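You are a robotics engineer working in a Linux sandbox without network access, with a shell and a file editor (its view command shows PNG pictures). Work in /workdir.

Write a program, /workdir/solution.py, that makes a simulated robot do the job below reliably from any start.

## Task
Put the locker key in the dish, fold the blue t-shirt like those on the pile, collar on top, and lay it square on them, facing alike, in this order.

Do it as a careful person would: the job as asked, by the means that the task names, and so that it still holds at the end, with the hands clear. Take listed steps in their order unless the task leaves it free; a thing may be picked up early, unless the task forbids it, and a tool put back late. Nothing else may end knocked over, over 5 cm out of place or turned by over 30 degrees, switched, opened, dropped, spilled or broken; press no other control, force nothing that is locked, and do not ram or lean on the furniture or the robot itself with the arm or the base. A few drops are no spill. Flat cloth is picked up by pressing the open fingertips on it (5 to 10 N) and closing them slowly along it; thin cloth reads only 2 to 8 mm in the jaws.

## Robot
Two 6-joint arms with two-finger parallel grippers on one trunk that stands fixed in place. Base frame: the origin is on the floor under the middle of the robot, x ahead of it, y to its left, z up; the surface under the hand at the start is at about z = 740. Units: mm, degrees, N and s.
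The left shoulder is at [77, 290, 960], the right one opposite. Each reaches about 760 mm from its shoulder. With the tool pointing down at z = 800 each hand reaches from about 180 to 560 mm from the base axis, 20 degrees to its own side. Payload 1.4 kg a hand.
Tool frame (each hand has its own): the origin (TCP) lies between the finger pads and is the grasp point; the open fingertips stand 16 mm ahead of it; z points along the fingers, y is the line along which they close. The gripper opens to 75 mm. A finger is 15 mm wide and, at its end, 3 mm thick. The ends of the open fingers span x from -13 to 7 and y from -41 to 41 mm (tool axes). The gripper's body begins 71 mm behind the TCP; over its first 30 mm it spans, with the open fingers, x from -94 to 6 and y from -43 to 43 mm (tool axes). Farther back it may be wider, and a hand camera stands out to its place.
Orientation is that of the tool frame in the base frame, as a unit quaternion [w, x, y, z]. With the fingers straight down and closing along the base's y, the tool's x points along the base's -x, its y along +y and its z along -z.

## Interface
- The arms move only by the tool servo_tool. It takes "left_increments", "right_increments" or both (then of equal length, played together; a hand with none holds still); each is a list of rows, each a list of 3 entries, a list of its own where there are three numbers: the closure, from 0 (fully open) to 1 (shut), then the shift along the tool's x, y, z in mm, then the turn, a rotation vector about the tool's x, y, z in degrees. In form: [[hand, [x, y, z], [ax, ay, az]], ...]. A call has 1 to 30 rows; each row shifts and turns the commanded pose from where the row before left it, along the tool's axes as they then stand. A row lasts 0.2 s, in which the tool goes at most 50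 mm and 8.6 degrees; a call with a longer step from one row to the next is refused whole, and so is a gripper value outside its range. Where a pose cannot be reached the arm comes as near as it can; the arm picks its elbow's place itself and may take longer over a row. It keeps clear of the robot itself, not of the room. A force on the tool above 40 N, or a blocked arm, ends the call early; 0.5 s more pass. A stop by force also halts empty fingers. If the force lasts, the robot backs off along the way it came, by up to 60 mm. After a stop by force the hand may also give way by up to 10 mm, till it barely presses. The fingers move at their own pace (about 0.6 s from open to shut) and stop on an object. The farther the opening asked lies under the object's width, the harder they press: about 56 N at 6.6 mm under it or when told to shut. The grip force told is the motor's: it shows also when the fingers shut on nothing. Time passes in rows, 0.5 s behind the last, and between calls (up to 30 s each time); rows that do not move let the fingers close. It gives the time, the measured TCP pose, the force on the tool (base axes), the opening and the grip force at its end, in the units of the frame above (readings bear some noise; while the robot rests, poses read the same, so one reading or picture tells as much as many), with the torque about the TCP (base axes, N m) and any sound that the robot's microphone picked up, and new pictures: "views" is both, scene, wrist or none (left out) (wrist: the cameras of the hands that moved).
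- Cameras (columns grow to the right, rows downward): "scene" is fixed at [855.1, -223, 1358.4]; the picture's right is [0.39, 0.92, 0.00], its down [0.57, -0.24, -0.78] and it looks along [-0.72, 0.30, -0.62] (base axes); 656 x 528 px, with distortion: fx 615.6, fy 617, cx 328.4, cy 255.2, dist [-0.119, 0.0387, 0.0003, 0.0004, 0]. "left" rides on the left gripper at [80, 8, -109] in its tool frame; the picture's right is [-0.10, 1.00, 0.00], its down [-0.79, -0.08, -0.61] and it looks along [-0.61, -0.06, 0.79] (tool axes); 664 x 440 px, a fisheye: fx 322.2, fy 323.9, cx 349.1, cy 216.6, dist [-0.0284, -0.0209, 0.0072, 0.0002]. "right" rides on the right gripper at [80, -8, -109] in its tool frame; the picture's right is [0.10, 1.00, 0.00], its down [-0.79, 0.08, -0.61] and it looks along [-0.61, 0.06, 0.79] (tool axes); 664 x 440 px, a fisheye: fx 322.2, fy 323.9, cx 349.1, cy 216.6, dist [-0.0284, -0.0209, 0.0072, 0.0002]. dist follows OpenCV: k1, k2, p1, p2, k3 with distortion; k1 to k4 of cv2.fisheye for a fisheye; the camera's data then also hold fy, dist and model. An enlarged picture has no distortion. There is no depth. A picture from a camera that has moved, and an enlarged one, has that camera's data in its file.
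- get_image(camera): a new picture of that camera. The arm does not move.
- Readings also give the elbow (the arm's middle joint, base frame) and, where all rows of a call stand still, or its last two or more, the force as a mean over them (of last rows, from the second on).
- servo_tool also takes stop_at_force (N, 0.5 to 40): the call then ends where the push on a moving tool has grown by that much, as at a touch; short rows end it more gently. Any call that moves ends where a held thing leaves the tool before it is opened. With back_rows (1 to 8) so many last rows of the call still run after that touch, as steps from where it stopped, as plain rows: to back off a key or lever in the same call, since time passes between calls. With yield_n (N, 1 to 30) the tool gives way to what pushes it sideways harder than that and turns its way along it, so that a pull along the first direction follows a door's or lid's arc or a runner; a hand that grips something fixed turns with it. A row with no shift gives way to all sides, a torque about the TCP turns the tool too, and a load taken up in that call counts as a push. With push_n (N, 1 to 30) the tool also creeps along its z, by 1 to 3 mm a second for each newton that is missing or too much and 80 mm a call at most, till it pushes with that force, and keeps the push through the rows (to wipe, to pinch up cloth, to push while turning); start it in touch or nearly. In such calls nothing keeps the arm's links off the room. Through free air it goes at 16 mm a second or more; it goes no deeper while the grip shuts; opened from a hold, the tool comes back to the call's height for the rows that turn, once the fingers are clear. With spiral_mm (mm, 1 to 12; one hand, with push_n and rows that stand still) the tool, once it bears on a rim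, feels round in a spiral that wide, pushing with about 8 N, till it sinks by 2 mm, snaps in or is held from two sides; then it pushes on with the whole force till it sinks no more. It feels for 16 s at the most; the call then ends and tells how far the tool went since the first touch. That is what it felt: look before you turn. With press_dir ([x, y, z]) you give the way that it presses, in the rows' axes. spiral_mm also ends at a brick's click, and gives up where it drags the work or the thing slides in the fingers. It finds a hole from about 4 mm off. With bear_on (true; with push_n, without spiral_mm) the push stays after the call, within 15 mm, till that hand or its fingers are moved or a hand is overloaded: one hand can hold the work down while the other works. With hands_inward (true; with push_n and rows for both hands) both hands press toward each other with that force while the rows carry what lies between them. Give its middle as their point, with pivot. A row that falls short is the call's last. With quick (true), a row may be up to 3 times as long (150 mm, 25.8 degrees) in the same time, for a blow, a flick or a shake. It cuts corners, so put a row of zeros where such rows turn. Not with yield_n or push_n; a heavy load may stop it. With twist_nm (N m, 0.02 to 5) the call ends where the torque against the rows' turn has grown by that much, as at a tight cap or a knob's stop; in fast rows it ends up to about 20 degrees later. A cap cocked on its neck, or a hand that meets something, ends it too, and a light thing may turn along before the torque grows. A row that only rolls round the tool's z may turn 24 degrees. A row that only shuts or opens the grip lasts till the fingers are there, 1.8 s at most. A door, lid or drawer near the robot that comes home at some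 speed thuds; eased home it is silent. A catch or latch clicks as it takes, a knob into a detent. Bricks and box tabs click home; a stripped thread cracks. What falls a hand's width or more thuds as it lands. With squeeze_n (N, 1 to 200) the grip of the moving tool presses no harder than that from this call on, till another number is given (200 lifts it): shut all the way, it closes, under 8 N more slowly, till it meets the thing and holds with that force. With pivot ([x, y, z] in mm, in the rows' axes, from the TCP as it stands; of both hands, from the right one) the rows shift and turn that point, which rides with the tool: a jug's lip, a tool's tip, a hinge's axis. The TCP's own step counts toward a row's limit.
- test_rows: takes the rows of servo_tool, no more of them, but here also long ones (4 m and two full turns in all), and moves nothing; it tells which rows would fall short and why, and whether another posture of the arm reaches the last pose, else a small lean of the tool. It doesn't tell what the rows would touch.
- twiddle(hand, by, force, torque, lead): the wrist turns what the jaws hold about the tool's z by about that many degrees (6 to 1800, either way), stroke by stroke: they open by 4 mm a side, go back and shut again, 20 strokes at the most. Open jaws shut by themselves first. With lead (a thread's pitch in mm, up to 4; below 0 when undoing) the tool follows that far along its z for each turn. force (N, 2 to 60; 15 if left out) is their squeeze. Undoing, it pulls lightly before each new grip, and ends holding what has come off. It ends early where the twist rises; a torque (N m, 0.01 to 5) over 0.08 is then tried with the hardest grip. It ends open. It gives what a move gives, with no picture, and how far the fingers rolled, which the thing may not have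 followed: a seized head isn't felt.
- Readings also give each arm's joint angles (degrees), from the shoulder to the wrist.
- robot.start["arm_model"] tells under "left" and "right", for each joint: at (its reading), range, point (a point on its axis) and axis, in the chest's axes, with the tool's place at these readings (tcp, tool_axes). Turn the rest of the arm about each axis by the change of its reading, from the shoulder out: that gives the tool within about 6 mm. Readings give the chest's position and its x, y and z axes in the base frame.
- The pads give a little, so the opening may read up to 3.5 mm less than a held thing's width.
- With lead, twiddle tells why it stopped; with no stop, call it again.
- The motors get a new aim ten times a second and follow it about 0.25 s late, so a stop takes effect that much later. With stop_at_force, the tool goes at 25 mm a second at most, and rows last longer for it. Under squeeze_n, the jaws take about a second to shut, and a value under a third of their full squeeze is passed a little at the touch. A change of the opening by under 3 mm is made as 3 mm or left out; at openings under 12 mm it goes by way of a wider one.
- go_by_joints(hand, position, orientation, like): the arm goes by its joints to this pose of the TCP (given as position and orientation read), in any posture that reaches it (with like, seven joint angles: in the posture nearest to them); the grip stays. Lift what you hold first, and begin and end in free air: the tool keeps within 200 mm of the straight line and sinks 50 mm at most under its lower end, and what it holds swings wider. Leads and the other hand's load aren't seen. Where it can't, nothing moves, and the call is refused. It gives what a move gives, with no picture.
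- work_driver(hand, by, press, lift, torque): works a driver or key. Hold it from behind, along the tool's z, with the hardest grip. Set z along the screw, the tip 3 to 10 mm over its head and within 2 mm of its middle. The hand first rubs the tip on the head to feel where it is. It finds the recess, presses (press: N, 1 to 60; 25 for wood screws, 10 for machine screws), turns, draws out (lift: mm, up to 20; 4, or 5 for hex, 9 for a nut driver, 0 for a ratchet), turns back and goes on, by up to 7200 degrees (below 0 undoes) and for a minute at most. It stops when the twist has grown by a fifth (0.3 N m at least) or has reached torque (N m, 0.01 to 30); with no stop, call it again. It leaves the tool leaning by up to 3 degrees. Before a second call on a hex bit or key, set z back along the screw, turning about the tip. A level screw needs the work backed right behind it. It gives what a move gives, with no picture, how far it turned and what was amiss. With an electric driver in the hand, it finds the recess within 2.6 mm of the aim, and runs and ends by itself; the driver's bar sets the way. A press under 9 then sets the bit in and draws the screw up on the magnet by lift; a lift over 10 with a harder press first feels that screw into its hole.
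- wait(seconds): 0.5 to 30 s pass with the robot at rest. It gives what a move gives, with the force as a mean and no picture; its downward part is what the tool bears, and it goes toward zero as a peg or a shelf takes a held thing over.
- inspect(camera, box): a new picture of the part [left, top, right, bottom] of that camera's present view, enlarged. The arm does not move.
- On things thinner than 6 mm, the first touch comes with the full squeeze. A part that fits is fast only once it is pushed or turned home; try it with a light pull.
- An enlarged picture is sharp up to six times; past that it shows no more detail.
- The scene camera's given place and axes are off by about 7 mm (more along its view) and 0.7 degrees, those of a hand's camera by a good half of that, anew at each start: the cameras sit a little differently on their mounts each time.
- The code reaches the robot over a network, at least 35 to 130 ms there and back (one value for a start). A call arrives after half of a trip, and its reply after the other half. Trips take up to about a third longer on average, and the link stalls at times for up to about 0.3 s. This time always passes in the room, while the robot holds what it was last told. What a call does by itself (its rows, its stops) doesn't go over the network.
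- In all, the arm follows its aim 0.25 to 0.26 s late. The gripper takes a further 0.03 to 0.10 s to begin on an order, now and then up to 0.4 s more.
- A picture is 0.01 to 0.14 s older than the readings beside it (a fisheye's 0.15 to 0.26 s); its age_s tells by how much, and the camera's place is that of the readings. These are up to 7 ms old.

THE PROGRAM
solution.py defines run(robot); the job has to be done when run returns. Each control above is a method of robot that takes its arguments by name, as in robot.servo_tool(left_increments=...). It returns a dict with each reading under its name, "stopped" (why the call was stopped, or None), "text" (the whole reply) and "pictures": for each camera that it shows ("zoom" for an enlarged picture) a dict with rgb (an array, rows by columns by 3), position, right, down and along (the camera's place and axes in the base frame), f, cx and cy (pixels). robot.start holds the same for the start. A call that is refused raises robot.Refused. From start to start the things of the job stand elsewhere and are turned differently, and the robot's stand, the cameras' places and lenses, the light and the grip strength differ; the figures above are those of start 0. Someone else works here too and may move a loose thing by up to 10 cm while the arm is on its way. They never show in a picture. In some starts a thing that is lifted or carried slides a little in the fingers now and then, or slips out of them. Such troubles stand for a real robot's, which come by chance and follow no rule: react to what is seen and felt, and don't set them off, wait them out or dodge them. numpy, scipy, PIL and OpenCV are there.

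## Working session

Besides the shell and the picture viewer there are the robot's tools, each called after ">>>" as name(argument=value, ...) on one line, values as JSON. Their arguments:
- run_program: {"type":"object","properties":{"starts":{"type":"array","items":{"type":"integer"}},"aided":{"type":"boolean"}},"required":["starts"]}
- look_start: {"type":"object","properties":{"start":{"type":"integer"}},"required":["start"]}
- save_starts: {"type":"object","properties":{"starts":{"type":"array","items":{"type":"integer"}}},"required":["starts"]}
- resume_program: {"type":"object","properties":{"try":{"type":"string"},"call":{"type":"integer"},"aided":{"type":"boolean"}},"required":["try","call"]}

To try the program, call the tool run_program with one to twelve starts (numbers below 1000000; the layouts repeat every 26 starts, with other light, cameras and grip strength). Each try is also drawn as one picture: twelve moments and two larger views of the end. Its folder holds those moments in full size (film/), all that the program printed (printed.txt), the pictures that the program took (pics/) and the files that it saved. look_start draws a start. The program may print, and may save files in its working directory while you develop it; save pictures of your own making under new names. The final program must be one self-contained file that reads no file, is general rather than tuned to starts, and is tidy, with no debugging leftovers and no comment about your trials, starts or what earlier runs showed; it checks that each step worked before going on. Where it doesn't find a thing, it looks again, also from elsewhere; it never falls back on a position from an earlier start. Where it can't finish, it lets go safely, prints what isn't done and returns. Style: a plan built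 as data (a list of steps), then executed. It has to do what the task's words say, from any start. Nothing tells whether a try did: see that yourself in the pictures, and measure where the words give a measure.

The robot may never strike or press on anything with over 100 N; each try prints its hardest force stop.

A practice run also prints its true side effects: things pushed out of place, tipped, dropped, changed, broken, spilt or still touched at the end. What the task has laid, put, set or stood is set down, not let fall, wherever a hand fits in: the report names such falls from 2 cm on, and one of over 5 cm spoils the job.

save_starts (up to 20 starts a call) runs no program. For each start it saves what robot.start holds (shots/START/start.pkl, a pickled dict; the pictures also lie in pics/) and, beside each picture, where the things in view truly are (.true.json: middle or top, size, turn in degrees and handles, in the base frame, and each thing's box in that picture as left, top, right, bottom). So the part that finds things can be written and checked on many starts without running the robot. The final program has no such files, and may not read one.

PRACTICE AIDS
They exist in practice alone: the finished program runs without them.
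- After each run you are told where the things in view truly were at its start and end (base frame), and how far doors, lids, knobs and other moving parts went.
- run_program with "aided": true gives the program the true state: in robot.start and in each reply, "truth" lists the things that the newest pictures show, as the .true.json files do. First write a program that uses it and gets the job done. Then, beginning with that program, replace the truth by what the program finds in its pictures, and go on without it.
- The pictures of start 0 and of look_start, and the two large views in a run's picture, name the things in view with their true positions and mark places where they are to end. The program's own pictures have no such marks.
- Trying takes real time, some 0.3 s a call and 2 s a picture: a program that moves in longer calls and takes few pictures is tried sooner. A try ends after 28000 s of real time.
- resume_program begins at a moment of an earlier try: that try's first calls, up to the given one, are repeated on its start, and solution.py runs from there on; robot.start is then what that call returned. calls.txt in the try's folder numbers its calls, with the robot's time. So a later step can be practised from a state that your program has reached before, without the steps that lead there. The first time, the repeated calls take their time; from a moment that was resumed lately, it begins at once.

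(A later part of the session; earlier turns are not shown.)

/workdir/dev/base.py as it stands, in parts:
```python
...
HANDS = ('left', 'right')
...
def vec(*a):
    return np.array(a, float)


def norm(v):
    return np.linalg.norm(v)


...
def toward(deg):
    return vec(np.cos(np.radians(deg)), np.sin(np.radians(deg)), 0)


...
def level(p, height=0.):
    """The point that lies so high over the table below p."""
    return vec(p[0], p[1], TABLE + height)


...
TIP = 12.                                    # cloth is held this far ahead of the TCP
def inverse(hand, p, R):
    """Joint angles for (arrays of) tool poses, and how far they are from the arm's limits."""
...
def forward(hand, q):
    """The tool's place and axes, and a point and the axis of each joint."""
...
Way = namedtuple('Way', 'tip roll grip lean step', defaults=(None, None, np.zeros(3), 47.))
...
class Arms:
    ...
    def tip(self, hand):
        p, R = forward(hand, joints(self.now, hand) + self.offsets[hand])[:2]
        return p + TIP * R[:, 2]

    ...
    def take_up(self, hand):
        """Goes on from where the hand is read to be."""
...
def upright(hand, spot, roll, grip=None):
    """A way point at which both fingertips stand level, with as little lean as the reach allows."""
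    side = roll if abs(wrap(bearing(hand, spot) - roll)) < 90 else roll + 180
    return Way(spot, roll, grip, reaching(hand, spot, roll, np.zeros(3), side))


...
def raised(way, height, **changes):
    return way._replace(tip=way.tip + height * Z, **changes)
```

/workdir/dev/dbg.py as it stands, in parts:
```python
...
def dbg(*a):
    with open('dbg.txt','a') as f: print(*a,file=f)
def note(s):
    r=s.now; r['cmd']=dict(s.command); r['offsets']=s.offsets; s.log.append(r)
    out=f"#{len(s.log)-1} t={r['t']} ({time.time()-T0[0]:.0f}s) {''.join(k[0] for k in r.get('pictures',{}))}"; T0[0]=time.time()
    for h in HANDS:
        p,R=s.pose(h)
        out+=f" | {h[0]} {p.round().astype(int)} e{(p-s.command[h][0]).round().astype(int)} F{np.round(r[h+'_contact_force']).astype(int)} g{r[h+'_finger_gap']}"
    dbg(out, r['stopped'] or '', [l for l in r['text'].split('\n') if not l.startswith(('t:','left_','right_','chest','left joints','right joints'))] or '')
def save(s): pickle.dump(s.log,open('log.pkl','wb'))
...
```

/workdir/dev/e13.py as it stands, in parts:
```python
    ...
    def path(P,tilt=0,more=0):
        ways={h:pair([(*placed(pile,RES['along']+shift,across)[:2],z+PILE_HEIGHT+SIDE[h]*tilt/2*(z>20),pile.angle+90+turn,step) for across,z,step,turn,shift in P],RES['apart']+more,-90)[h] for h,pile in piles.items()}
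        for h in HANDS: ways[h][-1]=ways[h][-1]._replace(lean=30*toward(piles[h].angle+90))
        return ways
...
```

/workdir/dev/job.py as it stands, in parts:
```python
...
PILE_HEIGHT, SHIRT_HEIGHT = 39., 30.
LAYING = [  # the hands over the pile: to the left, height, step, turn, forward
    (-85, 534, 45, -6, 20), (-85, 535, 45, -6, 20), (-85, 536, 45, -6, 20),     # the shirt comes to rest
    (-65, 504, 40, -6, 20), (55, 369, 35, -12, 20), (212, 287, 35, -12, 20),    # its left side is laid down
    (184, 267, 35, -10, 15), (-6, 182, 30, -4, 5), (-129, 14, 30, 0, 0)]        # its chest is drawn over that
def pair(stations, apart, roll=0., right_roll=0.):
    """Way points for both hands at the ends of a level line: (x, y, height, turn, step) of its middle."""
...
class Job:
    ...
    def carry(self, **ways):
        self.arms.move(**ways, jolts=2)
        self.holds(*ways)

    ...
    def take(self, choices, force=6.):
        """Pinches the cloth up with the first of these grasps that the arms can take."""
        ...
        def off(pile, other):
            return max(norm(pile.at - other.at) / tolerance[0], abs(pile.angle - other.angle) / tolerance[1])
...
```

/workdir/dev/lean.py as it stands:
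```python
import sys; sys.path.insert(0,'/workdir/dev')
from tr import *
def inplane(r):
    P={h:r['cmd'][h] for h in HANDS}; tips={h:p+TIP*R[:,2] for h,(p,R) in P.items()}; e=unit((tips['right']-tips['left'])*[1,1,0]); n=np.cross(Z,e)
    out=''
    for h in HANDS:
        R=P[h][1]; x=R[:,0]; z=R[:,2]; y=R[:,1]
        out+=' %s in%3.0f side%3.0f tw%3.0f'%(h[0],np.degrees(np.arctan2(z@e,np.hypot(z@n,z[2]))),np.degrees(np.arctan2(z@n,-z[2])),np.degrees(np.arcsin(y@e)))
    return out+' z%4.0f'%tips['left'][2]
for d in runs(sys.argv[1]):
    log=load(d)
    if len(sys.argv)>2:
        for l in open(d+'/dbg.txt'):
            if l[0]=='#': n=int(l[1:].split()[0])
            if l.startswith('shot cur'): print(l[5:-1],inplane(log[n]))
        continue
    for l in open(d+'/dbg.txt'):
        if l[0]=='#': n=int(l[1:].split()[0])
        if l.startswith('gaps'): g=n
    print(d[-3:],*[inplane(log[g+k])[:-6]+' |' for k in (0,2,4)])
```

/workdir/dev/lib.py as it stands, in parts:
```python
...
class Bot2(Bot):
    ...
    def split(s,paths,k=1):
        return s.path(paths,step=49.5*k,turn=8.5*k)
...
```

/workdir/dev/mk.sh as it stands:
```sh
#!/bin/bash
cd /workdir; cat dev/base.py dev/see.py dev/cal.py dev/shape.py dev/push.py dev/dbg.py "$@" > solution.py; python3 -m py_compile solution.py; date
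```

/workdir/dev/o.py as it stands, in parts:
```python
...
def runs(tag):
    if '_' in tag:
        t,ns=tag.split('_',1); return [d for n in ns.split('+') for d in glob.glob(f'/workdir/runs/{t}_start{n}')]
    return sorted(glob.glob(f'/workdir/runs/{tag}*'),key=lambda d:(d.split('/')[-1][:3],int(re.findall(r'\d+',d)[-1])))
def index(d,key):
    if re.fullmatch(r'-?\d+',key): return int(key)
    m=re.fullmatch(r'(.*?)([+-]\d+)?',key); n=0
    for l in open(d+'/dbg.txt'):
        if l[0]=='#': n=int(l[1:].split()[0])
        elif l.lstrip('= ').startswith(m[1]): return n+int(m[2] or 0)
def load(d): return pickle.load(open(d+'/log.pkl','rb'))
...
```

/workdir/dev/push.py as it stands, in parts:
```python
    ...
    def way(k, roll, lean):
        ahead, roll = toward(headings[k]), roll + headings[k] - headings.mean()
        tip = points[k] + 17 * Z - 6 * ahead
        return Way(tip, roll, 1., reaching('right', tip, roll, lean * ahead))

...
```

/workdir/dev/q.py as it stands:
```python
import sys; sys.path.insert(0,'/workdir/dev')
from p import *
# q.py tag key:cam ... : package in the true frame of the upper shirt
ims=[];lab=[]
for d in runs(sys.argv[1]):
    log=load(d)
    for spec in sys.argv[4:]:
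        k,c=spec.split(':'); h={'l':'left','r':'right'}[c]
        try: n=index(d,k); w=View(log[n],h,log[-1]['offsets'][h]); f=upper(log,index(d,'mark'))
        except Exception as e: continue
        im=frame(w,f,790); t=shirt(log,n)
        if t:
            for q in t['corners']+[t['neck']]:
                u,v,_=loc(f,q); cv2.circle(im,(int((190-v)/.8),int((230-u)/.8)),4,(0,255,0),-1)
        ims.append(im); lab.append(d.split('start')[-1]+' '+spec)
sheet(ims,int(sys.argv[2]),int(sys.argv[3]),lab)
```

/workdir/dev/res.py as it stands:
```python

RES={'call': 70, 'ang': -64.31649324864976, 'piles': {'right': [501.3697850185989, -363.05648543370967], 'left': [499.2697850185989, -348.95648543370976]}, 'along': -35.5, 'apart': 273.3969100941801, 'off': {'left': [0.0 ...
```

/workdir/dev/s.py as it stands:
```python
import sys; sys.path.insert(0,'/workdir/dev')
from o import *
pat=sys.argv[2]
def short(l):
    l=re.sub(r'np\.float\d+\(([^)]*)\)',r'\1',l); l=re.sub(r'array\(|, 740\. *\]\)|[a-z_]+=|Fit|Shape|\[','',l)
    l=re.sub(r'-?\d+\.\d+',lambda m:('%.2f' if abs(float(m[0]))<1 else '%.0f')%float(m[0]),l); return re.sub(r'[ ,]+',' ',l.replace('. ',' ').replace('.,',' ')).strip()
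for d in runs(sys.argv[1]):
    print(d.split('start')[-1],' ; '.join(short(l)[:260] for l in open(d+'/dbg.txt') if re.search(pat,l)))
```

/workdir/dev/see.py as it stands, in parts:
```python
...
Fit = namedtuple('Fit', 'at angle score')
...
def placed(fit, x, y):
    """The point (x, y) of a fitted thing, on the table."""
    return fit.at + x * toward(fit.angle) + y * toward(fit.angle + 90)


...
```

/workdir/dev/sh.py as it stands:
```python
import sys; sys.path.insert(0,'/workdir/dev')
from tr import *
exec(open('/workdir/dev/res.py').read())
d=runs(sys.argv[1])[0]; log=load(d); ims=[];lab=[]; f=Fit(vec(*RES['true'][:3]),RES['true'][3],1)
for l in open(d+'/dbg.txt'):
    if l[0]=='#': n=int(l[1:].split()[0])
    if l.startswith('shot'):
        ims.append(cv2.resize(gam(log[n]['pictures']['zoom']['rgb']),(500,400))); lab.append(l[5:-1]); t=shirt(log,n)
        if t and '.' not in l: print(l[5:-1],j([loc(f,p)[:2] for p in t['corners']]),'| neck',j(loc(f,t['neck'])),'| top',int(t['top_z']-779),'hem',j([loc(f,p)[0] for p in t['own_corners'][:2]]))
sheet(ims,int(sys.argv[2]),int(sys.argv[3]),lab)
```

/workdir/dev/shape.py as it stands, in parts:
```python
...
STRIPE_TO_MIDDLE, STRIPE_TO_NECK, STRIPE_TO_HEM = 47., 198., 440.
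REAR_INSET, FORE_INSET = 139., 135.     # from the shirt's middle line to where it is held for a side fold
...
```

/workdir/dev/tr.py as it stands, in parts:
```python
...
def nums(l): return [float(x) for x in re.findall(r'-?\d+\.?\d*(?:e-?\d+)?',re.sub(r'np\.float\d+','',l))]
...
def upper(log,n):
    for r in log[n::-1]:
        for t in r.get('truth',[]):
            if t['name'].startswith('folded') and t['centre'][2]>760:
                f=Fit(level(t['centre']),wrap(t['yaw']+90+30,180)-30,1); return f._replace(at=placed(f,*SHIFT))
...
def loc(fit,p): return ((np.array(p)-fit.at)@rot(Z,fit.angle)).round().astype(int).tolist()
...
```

View /workdir/start0/pics/000_scene.png

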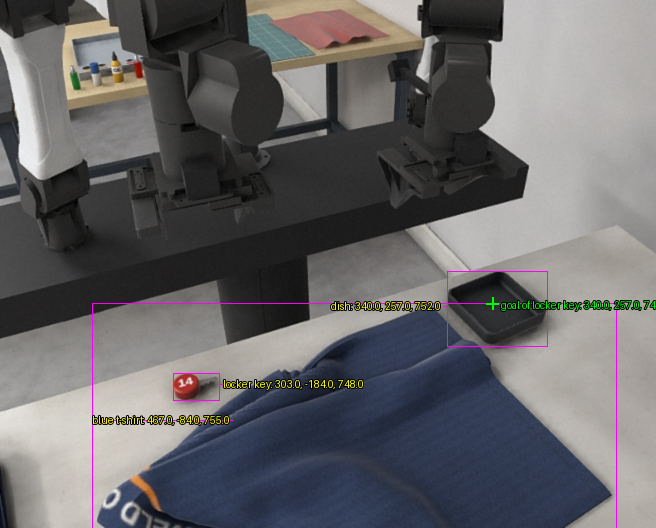

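```bash
cd /workdir && cat dev/o.py dev/p.py; python3 dev/q.py 027 6 330 'laid :r'; ls runs | tail -15; ls runs/027_start873 runs/027_start873/film
```

```text
import sys,glob,re
for f in ('base','see','cal','shape','push','dbg'): exec(open(f'/workdir/dev/{f}.py').read())
def runs(tag):
    if '_' in tag:
        t,ns=tag.split('_',1); return [d for n in ns.split('+') for d in glob.glob(f'/workdir/runs/{t}_start{n}')]
    return sorted(glob.glob(f'/workdir/runs/{tag}*'),key=lambda d:(d.split('/')[-1][:3],int(re.findall(r'\d+',d)[-1])))
def index(d,key):
    if re.fullmatch(r'-?\d+',key): return int(key)
    m=re.fullmatch(r'(.*?)([+-]\d+)?',key); n=0
    for l in open(d+'/dbg.txt'):
        if l[0]=='#': n=int(l[1:].split()[0])
        elif l.lstrip('= ').startswith(m[1]): return n+int(m[2] or 0)
def load(d): return pickle.load(open(d+'/log.pkl','rb'))
def gam(im):
    return (255*np.clip(im/np.percentile(im.mean(2),92)*1.0,0,1)**0.65).astype('u1')
def gridp(box,res,z=745):
    XX,YY=np.meshgrid(np.arange(box[1],box[0],-res),np.arange(box[3],box[2],-res),indexing='ij'); return np.dstack([XX,YY,np.full_like(XX,z,float)])
def ortho(w,box,res=1.5,z=745):
    im=w.sample(gam(w.rgb),gridp(box,res,z))
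    for x in range(200,box[1],100):
        for y in range(-900,1000,100): cv2.circle(im,(int((box[3]-y)/res),int((box[1]-x)/res)),4 if y==0 and x==500 else 2,(255,255,0),-1)
    return im
def sheet(ims,cols,width,lab):
    h=int(width*ims[0].shape[0]/ims[0].shape[1]); out=[]
    for im,l in zip(ims,lab):
        im=cv2.resize(im,(width,h),interpolation=cv2.INTER_AREA); cv2.putText(im,l,(3,14),0,.5,(255,40,40),1,cv2.LINE_AA); out.append(im)
    while len(out)%cols: out.append(out[0]*0)
    cv2.imwrite('/workdir/view/s.png',np.vstack([np.hstack(out[i:i+cols]) for i in range(0,len(out),cols)])[...,::-1])
if __name__=='__main__':
    # o.py tag cols width box idx:cam[:r] ...
    ims=[];lab=[];box=eval(sys.argv[4])
    for tag in sys.argv[1].split(','):
      for d in runs(tag):
        try: log=load(d)
        except Exception as e: print(d,e); continue
        for spec in sys.argv[5:]:
            s=spec.split(':'); cam={'l':'left','r':'right','s':'scene'}[s[1]]
            try: r=log[index(d,s[0])]; c=r['pictures'][cam]
            except Exception: print('missing',d,spec); continue
            off=log[-1].get('offsets',{}).get(cam,np.zeros(6))
            ims.append(gam(c['rgb']) if len(s)>2 or cam=='scene' else ortho(View(r,cam,off),box)); lab.append(d.split('start')[-1]+' '+spec)
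    sheet(ims,int(sys.argv[2]),int(sys.argv[3]),lab)
def drawfit(im,box,res,fit,outline,col=(255,0,0)):
    P=np.array([placed(fit,*p) for p in outline]); cv2.polylines(im,[np.rint(np.c_[box[3]-P[:,1],box[1]-P[:,0]]/res).astype('i4')],False,col,1,cv2.LINE_AA)
import sys; sys.path.insert(0,'/workdir/dev')
from tr import *
def frame(w,f,z,res=.8,L=230,W=190):
    u,v=np.meshgrid(np.arange(L,-L,-res),np.arange(W,-W,-res),indexing='ij')
    P=f.at+u[...,None]*toward(f.angle)+v[...,None]*toward(f.angle+90); P[...,2]=z
    im=w.sample(gam(w.rgb),P)
    for x in range(-200,201,50):
        for y in range(-150,151,50): cv2.circle(im,(int((W-y)/res),int((L-x)/res)),2,(255,255,0),-1)
    cv2.rectangle(im,(int((W-143)/res),int((L-186)/res)),(int((W+143)/res),int((L+186)/res)),(255,0,0),1)
    return im
if __name__=='__main__':
  ims=[];lab=[]
  for d in runs(sys.argv[1]):
    log=load(d); n=index(d,'mark')
    for k,h in ((1,'right'),(3,'left')):
        w=View(log[n+k],h,log[-1]['offsets'][h]); f=upper(log,n+k)
        ims.append(frame(w,f,776)); lab.append(d.split('start')[-1]+h+str(loc(f,w.at)))
  sheet(ims,4,400,lab)
025_start484
026_start484
027_start625
027_start652
027_start680
027_start707
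027_start734
027_start762
027_start790
027_start818
027_start846
027_start873
027_start902
027_start929
028_start873
runs/027_start873:
calls.txt
dbg.txt
film
film.png
log.pkl
pics
printed.txt
solution.py

runs/027_start873/film:
00_0s.png
01_26s.png
02_45s.png
03_70s.png
04_102s.png
05_136s.png
06_164s.png
07_211s.png
08_274s.png
09_345s.png
10_412s.png
11_502s.png
```

View /workdir/view/s.png

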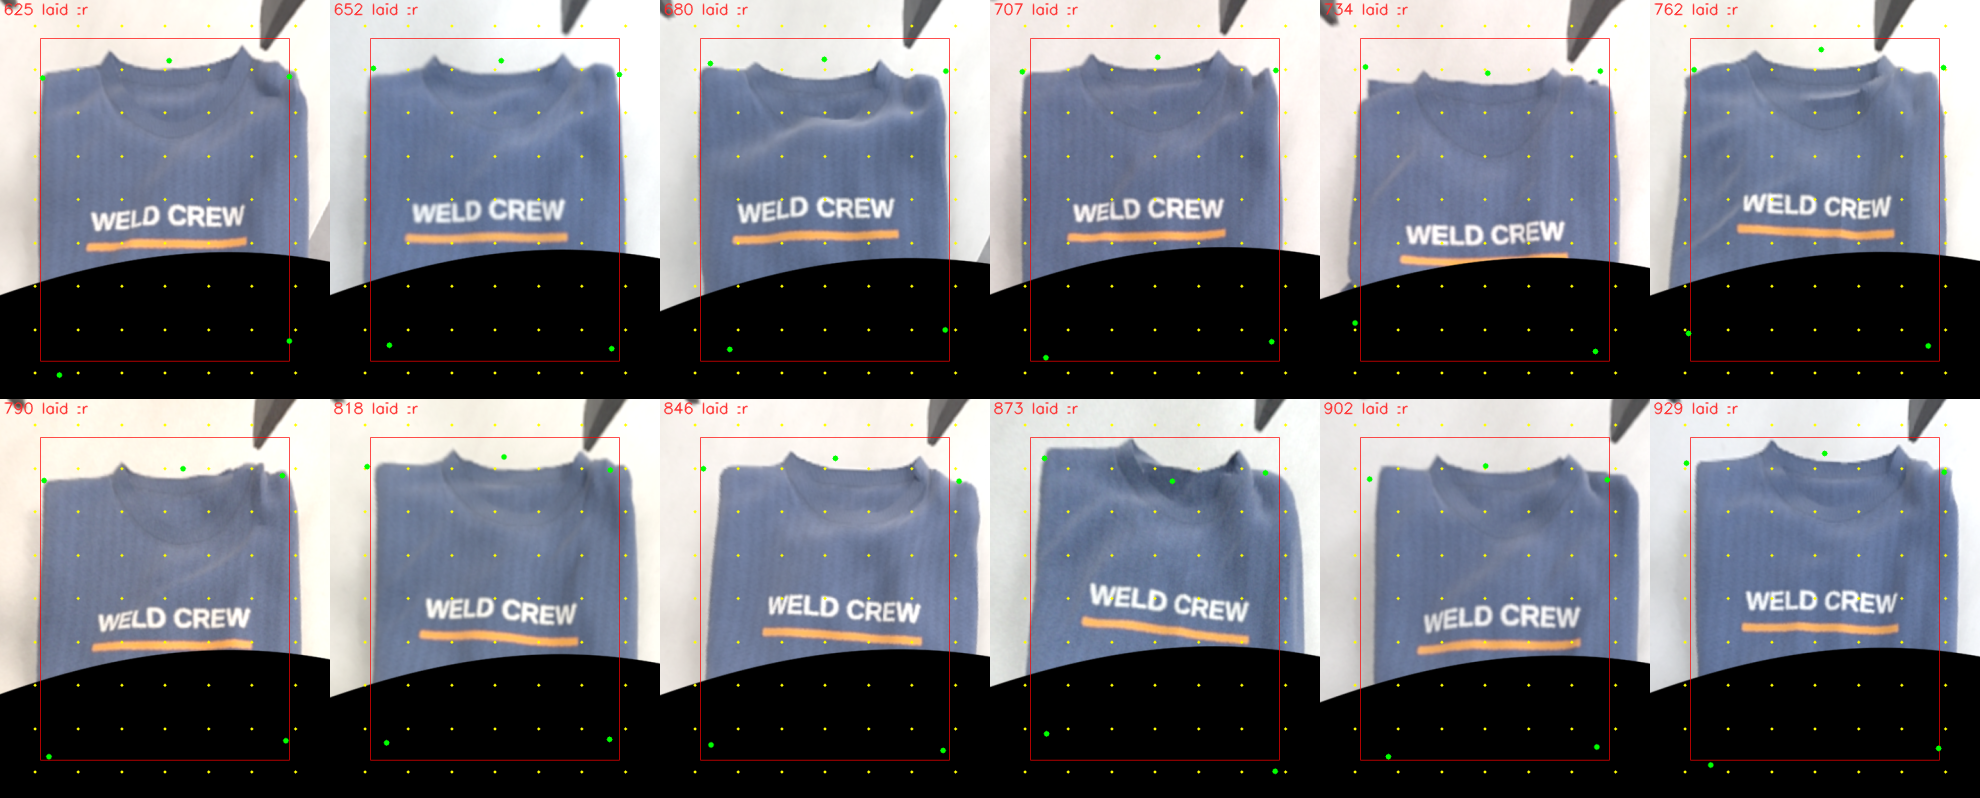

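```bash
cd /workdir && python3 dev/q.py 027 6 330 'label:r'; python3 dev/tr.py 027 f | grep 'laid '; python3 dev/s.py 027 '^(flat|half|reach|choice)'
```

```text
625 laid -202,122 -163,-143 142,-143 140,141 | neck 160,-5,41 | top 50 hem 48,107
652 laid -168,122 -172,-134 144,-143 151,140 | neck 160,-7,41 | top 52 hem 102,121
680 laid -173,110 -150,-138 148,-139 157,132 | neck 162,1,41 | top 46 hem 76,107
707 laid -182,126 -164,-134 149,-139 147,153 | neck 164,-3,41 | top 44 hem 104,125
734 laid -142,150 -175,-127 148,-133 153,138 | neck 146,-3,47 | top 57 hem 143,124
762 laid -154,146 -169,-130 152,-148 150,139 | neck 173,-7,41 | top 56 hem 97,116
790 laid -182,134 -164,-139 142,-135 136,139 | neck 150,-21,46 | top 49 hem 97,131
818 laid -166,125 -162,-132 148,-133 152,147 | neck 163,-10,41 | top 49 hem 98,146
846 laid -169,131 -175,-136 135,-154 150,140 | neck 162,-12,41 | top 54 hem 95,122
873 laid -156,125 -199,-138 145,-127 162,127 | neck 135,-20,42 | top 62 hem 98,82
902 laid -182,111 -171,-129 137,-141 138,133 | neck 153,-1,41 | top 53 hem 63,126
929 laid -192,120 -173,-142 146,-149 156,148 | neck 167,-11,42 | top 43 hem 85,107
625 flat (600 120 5 176) {'left': 260 'right': 204} ; choice (95 0) (95 0)] ; half (473 122 -9 167) -3 0.83 129 ; reach 128 185 -10 ; choice (-10 14) (-10 34)]
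652 flat (600 130 7 173) {'left': 254 'right': 199} ; choice (97 0) (97 0)] ; half (454 113 -9 168) -5 0.82 128 ; reach 131 181 -7 ; choice (-7 14) (-7 28)]
680 flat (598 157 8 167) {'left': 239 'right': 215} ; choice (98 0) (98 0)] ; half (444 119 -7 171) -7 0.90 128 ; reach 130 186 -7 ; choice (-7 14) (-7 30)]
707 flat (592 140 6 160) {'left': 240 'right': 215} ; choice (96 0) (96 0)] ; half (457 119 -7 172) -3 0.89 125 ; reach 128 184 -6 ; choice (-6 14) (-6 34)]
734 flat (599 149 7 163) {'left': 240 'right': 228} ; choice (97 0) (97 0)] ; half (448 123 -7 170) -7 0.88 121 ; reach 120 196 -8 ; choice (-8 14) (-8 32)]
762 flat (600 153 5 158) {'left': 244 'right': 217} ; choice (95 0) (95 0)] ; half (455 118 -9 168) -6 0.86 133 ; reach 132 186 -10 ; choice (-10 14) (-10 26)]
790 flat (609 144 7 173) {'left': 248 'right': 219} ; choice (97 0) (97 0)] ; half (453 122 -10 171) -5 0.85 117 ; reach 115 205 -11 ; choice (-11 14) (-11 30)]
818 flat (598 127 6 170) {'left': 253 'right': 202} ; choice (96 0) (96 0)] ; half (455 112 -11 170) -4 0.86 129 ; reach 128 191 -9 ; choice (-9 14) (-9 30)]
846 flat (619 137 6 166) {'left': 248 'right': 217} ; choice (96 0) (96 0)] ; half (446 122 -8 170) -5 0.87 128 ; reach 130 185 -7 ; choice (-7 14) (-7 28)]
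873 flat (623 161 8 172) {'left': 258 'right': 213} ; choice (98 0) (98 6)] ; half (465 119 -7 166) -4 0.87 139 ; reach 144 178 -3 ; choice (-3 25) (-3 32)]
902 flat (600 132 6 157) {'left': 249 'right': 230} ; choice (96 0) (96 0)] ; half (460 120 -9 167) -5 0.88 126 ; reach 124 187 -10 ; choice (-10 14) (-10 32)]
929 flat (600 151 7 167) {'left': 241 'right': 220} ; choice (97 0) (97 0)] ; half (464 120 -8 166) -5 0.87 134 ; reach 132 185 -9 ; choice (-9 14) (-9 34)]
```

View /workdir/view/s.png

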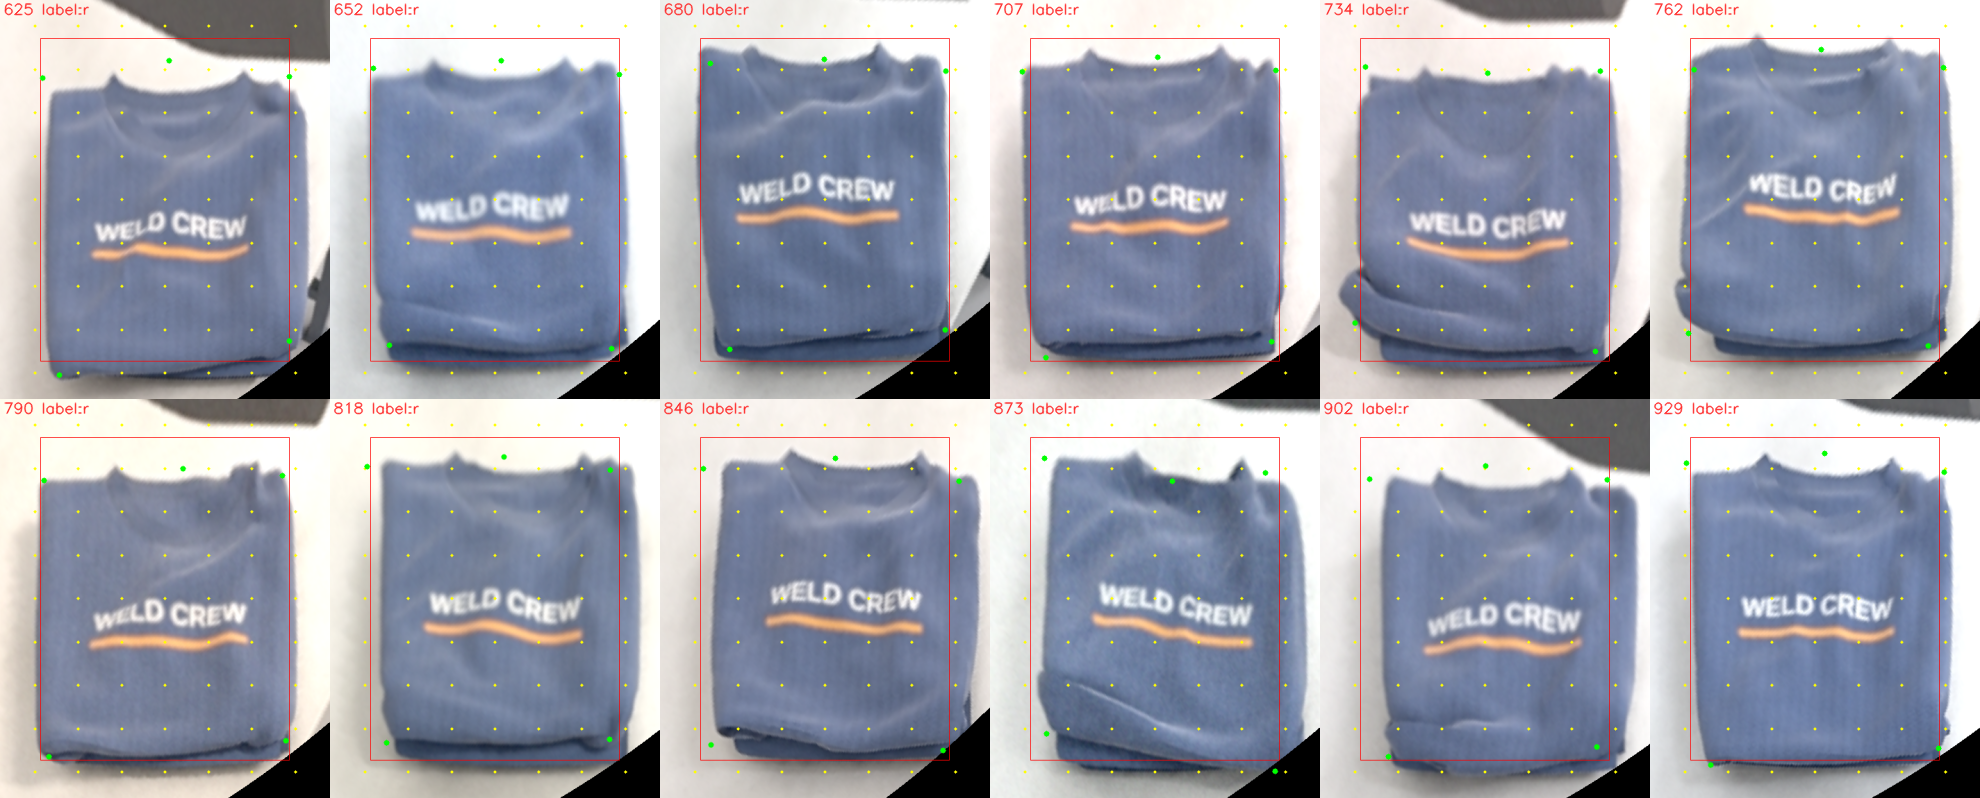

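```bash
cd /workdir && sed -n '/== fold_onto_pile/,/== smooth/p' runs/027_start873/dbg.txt | cut -c1-230; sed -n 62,76p runs/027_start873/calls.txt | cut -c1-120; python3 dev/mkres.py 027; python3 dev/lean.py 027
```

```text
== fold_onto_pile
#59 t=197.0 (7s) r | l [354 361 900] e[ 1  2 -3] F[ 2  1 -1] g32.1 | r [ 335  -86 1336] e[0 0 0] F[1 0 2] g74.8  
pile (array([ 492.8, -357. ,  740. ]), np.float64(-64.29843325648693)) Fit(at=array([ 472.9, -314.4,  740. ]), angle=np.float64(-64.3276744595218), score=np.float64(167.05223528664698))
mark Fit(at=array([ 472.9, -314.4,  740. ]), angle=np.float64(-64.3276744595218), score=1)
#60 t=200.8 (5s) r | l [354 361 900] e[ 1  2 -3] F[ 2 -1  0] g32.1 | r [ 455 -347  967] e[ 2 -3  2] F[-3  0 -1] g74.8  
sight Fit(at=array([ 481. , -320.7,  740. ]), angle=np.float64(-64.72081843605628), score=np.float64(174.4868198282395))
#61 t=205.0 (4s)  | l [354 361 900] e[ 1  2 -3] F[ 2  0 -1] g32.1 | r [ 302 -430 1253] e[-1 -2 -5] F[ 1  2 -4] g74.8  
#62 t=210.7 (7s) l | l [ 380 -236  935] e[3 1 7] F[-1  2  0] g73.1 | r [ 302 -430 1253] e[-2 -2 -5] F[ 1  0 -1] g74.8  
sight Fit(at=array([ 478.9, -306.6,  740. ]), angle=np.float64(-63.900986850371226), score=np.float64(165.57350337323572))
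#63 t=215.6 (7s) rl | l [ 300  428 1255] e[0 1 1] F[-1  0 -4] g73.1 | r [ 303 -430 1260] e[ 0 -3  2] F[0 0 0] g74.8  
half Fit(at=array([464.8, 118.6, 740. ]), angle=np.float64(-7.44780660375568), score=np.float64(166.4162298625942)) -4.0 0.8741719126701355 139.0
#64 t=220.2 (6s) rl | l [383 146 995] e[0 3 1] F[-3  1 -2] g73.1 | r [561 -31 946] e[ 1 -4  6] F[ 0 -1  0] g74.8  
close Fit(at=array([465.3, 106.8, 740. ]), angle=np.float64(-7.035206895360659), score=np.float64(179.1192346285648)) Fit(at=array([680., 100., 740.]), angle=-7.72390330187784, score=0.6214398145675659)
reach 143.5 178.0 -3.124280306177021
test left hand would fall short: row 1 (row 1: the arm would meet the other arm; short by 25.0 mm and 1.0 degrees; another posture of the arm reaches the l
choice [(-3, 25), (-3, 32)]
#65 t=222.9 (4s)  | l [327 -30 828] e[ 0 -2  6] F[-1  2  1] g56.1 | r [600 -24 829] e[-2 -5  4] F[-3 -2  0] g55.9  
#66 t=226.2 (34s)  | l [330 -30 761] e[ 18 -18  26] F[ 0  1 10] g6.3 | r [608 -20 766] e[31 10 53] F[-1  1  9] g5.5  
gaps [6.3, 5.5]
#67 t=230.5 (60s)  | l [ 293    2 1290] e[  3  -1 -13] F[ 0 -1 -4] g5.9 | r [ 506 -168 1297] e[  0   2 -17] F[4 2 5] g5.2  
#68 t=233.1 (36s)  | l [ 362 -235 1309] e[  1  -2 -13] F[-1  2 -3] g5.7 | r [ 456 -497 1333] e[-3 10 -4] F[-1  2 -3] g5.2  
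#69 t=239.8 (107s)  | l [ 331 -237  858] e[ 0 -2  8] F[-1  3  0] g5.5 | r [ 458 -499  855] e[-4  5 -1] F[ 4 -2  0] g5.2  
#70 t=241.0 (23s)  | l [ 302 -256  819] e[ 3 -7 11] F[-2 10  1] g5.5 | r [ 434 -516  819] e[-1  2  6] F[-2  4  2] g5.2  
#71 t=245.6 (39s)  | l [ 306 -245  930] e[  2   1 -10] F[-1  1  0] g33.4 | r [ 442 -513  933] e[-1  0 -8] F[ 8 -5  2] g32.1  
== smooth_collar
62 205.0 s servo_tool
63 210.7 s servo_tool
64 215.6 s servo_tool
65 220.2 s servo_tool
66 220.5 s test_rows
67 220.7 s test_rows
68 222.9 s servo_tool
69 226.2 s servo_tool
70 230.5 s servo_tool
71 233.1 s servo_tool
72 239.8 s servo_tool
73 241.0 s servo_tool
74 245.6 s servo_tool
75 249.6 s servo_tool
76 252.1 s servo_tool
625 64 [-334, 793, 676] 280
652 68 [-192, 596, 706] 276
680 78 [-521, 766, 612] 283
707 72 [-132, 469, 854] 286
734 64 [685, -107, 893] 288
762 64 [263, -50, 871] 286
790 70 [447, 298, 1128] 281
818 68 [238, 69, 890] 282
846 77 [-219, 530, 681] 282
873 70 [-525, 434, 887] 273
902 64 [-578, 584, 850] 291
929 68 [103, 342, 616] 280
625  l in 11 side  4 tw -7 r in 28 side  0 tw -4 |  l in 67 side164 tw -8 r in 51 side 70 tw-21 |  l in 44 side 33 tw-11 r in  0 side 30 tw  3 |
652  l in 12 side  4 tw -5 r in 23 side -2 tw -4 |  l in 70 side167 tw -7 r in 51 side 65 tw-18 |  l in 44 side 31 tw -7 r in  1 side 28 tw  5 |
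680  l in 14 side  0 tw -4 r in 24 side -3 tw -5 |  l in 68 side-169 tw  4 r in 55 side 62 tw-16 |  l in 50 side 20 tw -2 r in  2 side 28 tw  5 |
707  l in 12 side  4 tw -8 r in 28 side -0 tw -7 |  l in 69 side172 tw -4 r in 52 side 68 tw-20 |  l in 45 side 30 tw -9 r in -0 side 29 tw  1 |
734  l in 13 side  2 tw -2 r in 26 side -0 tw -9 |  l in 69 side155 tw-12 r in 48 side 68 tw-24 |  l in 40 side 34 tw -8 r in -0 side 30 tw -2 |
762  l in 13 side  2 tw -6 r in 20 side -1 tw -5 |  l in 71 side138 tw-16 r in 43 side 67 tw-21 |  l in 35 side 36 tw-10 r in  0 side 30 tw  1 |
790  l in 11 side  4 tw -7 r in 24 side -0 tw -7 |  l in 72 side155 tw -9 r in 48 side 70 tw-22 |  l in 38 side 33 tw-10 r in -1 side 30 tw  1 |
818  l in 14 side  2 tw -1 r in 26 side  0 tw -1 |  l in 70 side167 tw -7 r in 51 side 71 tw-20 |  l in 46 side 31 tw -7 r in  3 side 31 tw  4 |
846  l in 14 side -0 tw  2 r in 24 side  0 tw  1 |  l in 71 side139 tw-16 r in 43 side 69 tw-20 |  l in 35 side 34 tw -6 r in  3 side 32 tw  3 |
873  l in 21 side  2 tw  1 r in 28 side  1 tw  3 |  l in 77 side144 tw-10 r in 46 side 71 tw-20 |  l in 32 side 31 tw -5 r in  3 side 32 tw  5 |
902  l in 13 side  0 tw -0 r in 28 side  1 tw -1 |  l in 71 side172 tw -4 r in 52 side 75 tw-24 |  l in 45 side 28 tw -7 r in  3 side 32 tw  1 |
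929  l in 10 side  3 tw -5 r in 28 side  1 tw -3 |  l in 76 side168 tw -4 r in 50 side 72 tw-22 |  l in 40 side 29 tw -8 r in  0 side 31 tw  2 |
```

```bash
cd /workdir && cat > dev/mkres2.py <<'E'
import sys; sys.path.insert(0,'/workdir/dev')
from tr import *
def info(d):
    log=load(d); L=open(d+'/dbg.txt').read().split('\n'); n=0; sights=[]
    for l in L:
        if l[:1]=='#': n=int(l[1:].split()[0])
        if l.startswith('mark'): m=nums(l)
        if l.startswith('sight'): sights.append(nums(l))
        if l.startswith('close'): c=nums(l)
        if l.startswith('reach'): back,front,angle=nums(l); g=n
    ang=np.mean([m[3]]+[s[3] for s in sights])
    piles={h:(s[0]+47*np.cos(np.radians(ang)),s[1]+47*np.sin(np.radians(ang))) for h,s in zip(('right','left'),sights)}
    r=log[g]; off=r['offsets']
    call=[l.split()[0] for l in open(d+'/calls.txt') if abs(float(l.split()[1])-r['t'])<.06][0]
    f=upper(log,index(d,'mark'))
    return dict(call=int(call),ang=float(ang),piles={h:[float(x) for x in v] for h,v in piles.items()},chest=c[:2],neck=c[5:7],back=back,front=front,angle=angle,off={h:v.round(3).tolist() for h,v in off.items()},
       cmd={h:[r['cmd'][h][0].round(2).tolist(),r['cmd'][h][1].round(5).tolist()] for h in HANDS},true=[*f.at.round(1).tolist(),float(f.angle)],cam=loc(f,log[0]['pictures']['scene']['position']))
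if __name__=='__main__':
    for d in runs(sys.argv[1]):
        i=info(d)
        if len(sys.argv)>2: open('/workdir/dev/res.py','w').write('\nRES=%r\n'%i)
        print(d[-3:],i['call'],i['cam'])
E
cat > dev/e14.py <<'E'

V={}
def vary(): pass
def setup(robot):
    j=Job(robot); a=j.arms
    a.offsets={h:np.array(v) for h,v in RES['off'].items()}
    for h in HANDS:
        a.take_up(h); p,R=(np.array(v) for v in RES['cmd'][h]); R=Rot.from_matrix(R).as_matrix(); a.command[h]=(p,R)
        p,R=forward(h,inverse(h,p,R)[0]+a.offsets[h])[:2]; a.way[h]=a.way[h]._replace(tip=p+TIP*R[:,2])
    c=robot.get_image(camera='scene')['pictures']['scene']; A=np.c_[c['right'],c['down'],c['along']]
    def shot(tag,P):
        d=(np.array(P)-c['position'])@A
        q=d[:,:2]/d[:,2:]*c['f']+[c['cx'],c['cy']]; m=(q.min(0)+q.max(0))/2; r=np.ptp(q,axis=0).max()/2
        box=np.clip(np.r_[m-r,m+r],0,[c['rgb'].shape[1],c['rgb'].shape[0]]*2).astype(int).tolist()
        r=robot.inspect(camera='scene',box=box); r={**a.now,**r}; a.now=r; note(a); dbg('shot',tag)
    return j,a,shot
def run(robot):
    j,a,shot=setup(robot); self=j
    piles={h:Fit(level(v),RES['ang'],1) for h,v in RES['piles'].items()}
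    chest,neck=(Fit(level(RES[k]),RES['angle'],1) for k in ('chest','neck')); back,front=RES['back'],RES['front']
    def hang(tag):
        shot(tag,[a.tip(h)+d for h in HANDS for d in (vec(60,60,40),vec(-60,-60,40))]+[level(a.tip(h))+vec(0,80,0) for h in HANDS])
    try:
        ahead = min(165, front - 22, STRIPE_TO_HEM - 2 * back - 28)
        rear, fore = placed(chest, 18 - back, -REAR_INSET), placed(neck, ahead - STRIPE_TO_NECK, -FORE_INSET)
        roll = chest.angle
        grasps = self.take((dict(left=Way(rear, roll - a, .25, lean * toward(roll - a)),
                                 right=upright('right', fore, roll + b, .25))
                            for a, b in ((0, 0), (12, 0), (15, 12), (24, 20), (32, 28), (42, 36))
                            for lean in (14, 25, 36)), 8.)
        apart = norm(fore - rear) + 6
        along = (ahead - STRIPE_TO_NECK) / 2 + 1
        x, y, _ = (rear + fore) / 2
        ways = pair([(x, y, 100, roll + 90, 30), (x - 15, y - 5, 250, roll + 80, 40), (x - 30, y - 10, 400, roll + 70, 40),
                     (x - 60, y - 60, 550, roll + 55, 40)], apart, -90)
        for h, grasp in grasps.items():
            ways[h][0] = raised(grasp, 100, grip=1., step=30)
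            ways[h][1] = ways[h][1]._replace(lean=grasp.lean)
            ways[h][2] = ways[h][2]._replace(lean=grasp.lean)
        for i in range(4):
            self.carry(**{h:w[i] for h,w in ways.items()}); hang('lift.%d'%i)
        ways = {h: pair([(*placed(pile, along + shift, across)[:2], z + PILE_HEIGHT, pile.angle + 90 + turn, step)
                         for across, z, step, turn, shift in LAYING], apart, -90)[h] for h, pile in piles.items()}
        for h in HANDS:
            ways[h][-1] = ways[h][-1]._replace(lean=30 * toward(piles[h].angle + 90))
        for i,k in ((0,3),(3,5),(5,6),(6,8)):
            self.carry(**{h: w[i:k] for h, w in ways.items()}); hang('lay.%d'%k)
        self.carry(**{h: w[8:] for h, w in ways.items()})
        shot('end',[placed(piles['left'],x,y)+z*Z for x in (-210,190) for y in (-170,170) for z in (0,70)])
    finally: save(a)
E
python3 dev/mkres2.py 027_873 w; dev/mk.sh dev/job.py dev/res.py dev/e14.py
```

```text
873 65 [-525, 434, 887]
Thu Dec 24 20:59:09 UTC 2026
```

>>> resume_program(try="027_start873", call=65, aided=true)

```text
start 873: the program ran to its end; ended at 246 s after 23 calls; force stops 0; side effects: crew pile was pushed out of place; crew tee is still touched; picture: runs/029_start873/film.png
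truly, at the start (base frame, mm): locker key middle [269.0, -183.0, 748.0], turned 41.0 degrees; dish top [319.0, 377.0, 744.0], turned -122.0 degrees; blue t-shirt middle [417.0, 16.0, 755.0], its own corners (two of the hem, then the upper outer ends) [[598.0, 304.0, 742.0], [237.0, 276.0, 742.0], [322.0, 12.0, 741.0], [511.0, 31.0, 741.0]], the middle of its top edge [403.0, -71.0, 772.0], 39% lying open; dish middle [319.0, 377.0, 752.0], turned -122.0 degrees
truly, at the end (base frame, mm): locker key middle [315.0, 477.0, 752.0], turned 138.0 degrees; dish top [312.0, 474.0, 744.0], turned -122.0 degrees; blue t-shirt middle [499.0, -343.0, 795.0], its own corners (two of the hem, then the upper outer ends) [[560.0, -455.0, 786.0], [464.0, -483.0, 783.0], [478.0, -365.0, 780.0], [533.0, -435.0, 784.0]], the middle of its top edge [551.0, -503.0, 781.0], 29% lying open; folded blue t-shirt middle [503.0, -375.0, 749.0], turned -151.0 degrees; folded blue t-shirt middle [513.0, -361.0, 769.0], turned -154.0 degrees
```

```bash
cd /workdir; python3 dev/sh.py 029 3 560
```

```text
end -174,109 -200,-134 134,-136 164,136 | neck 144,-28,41 | top 47 hem 105,88
```

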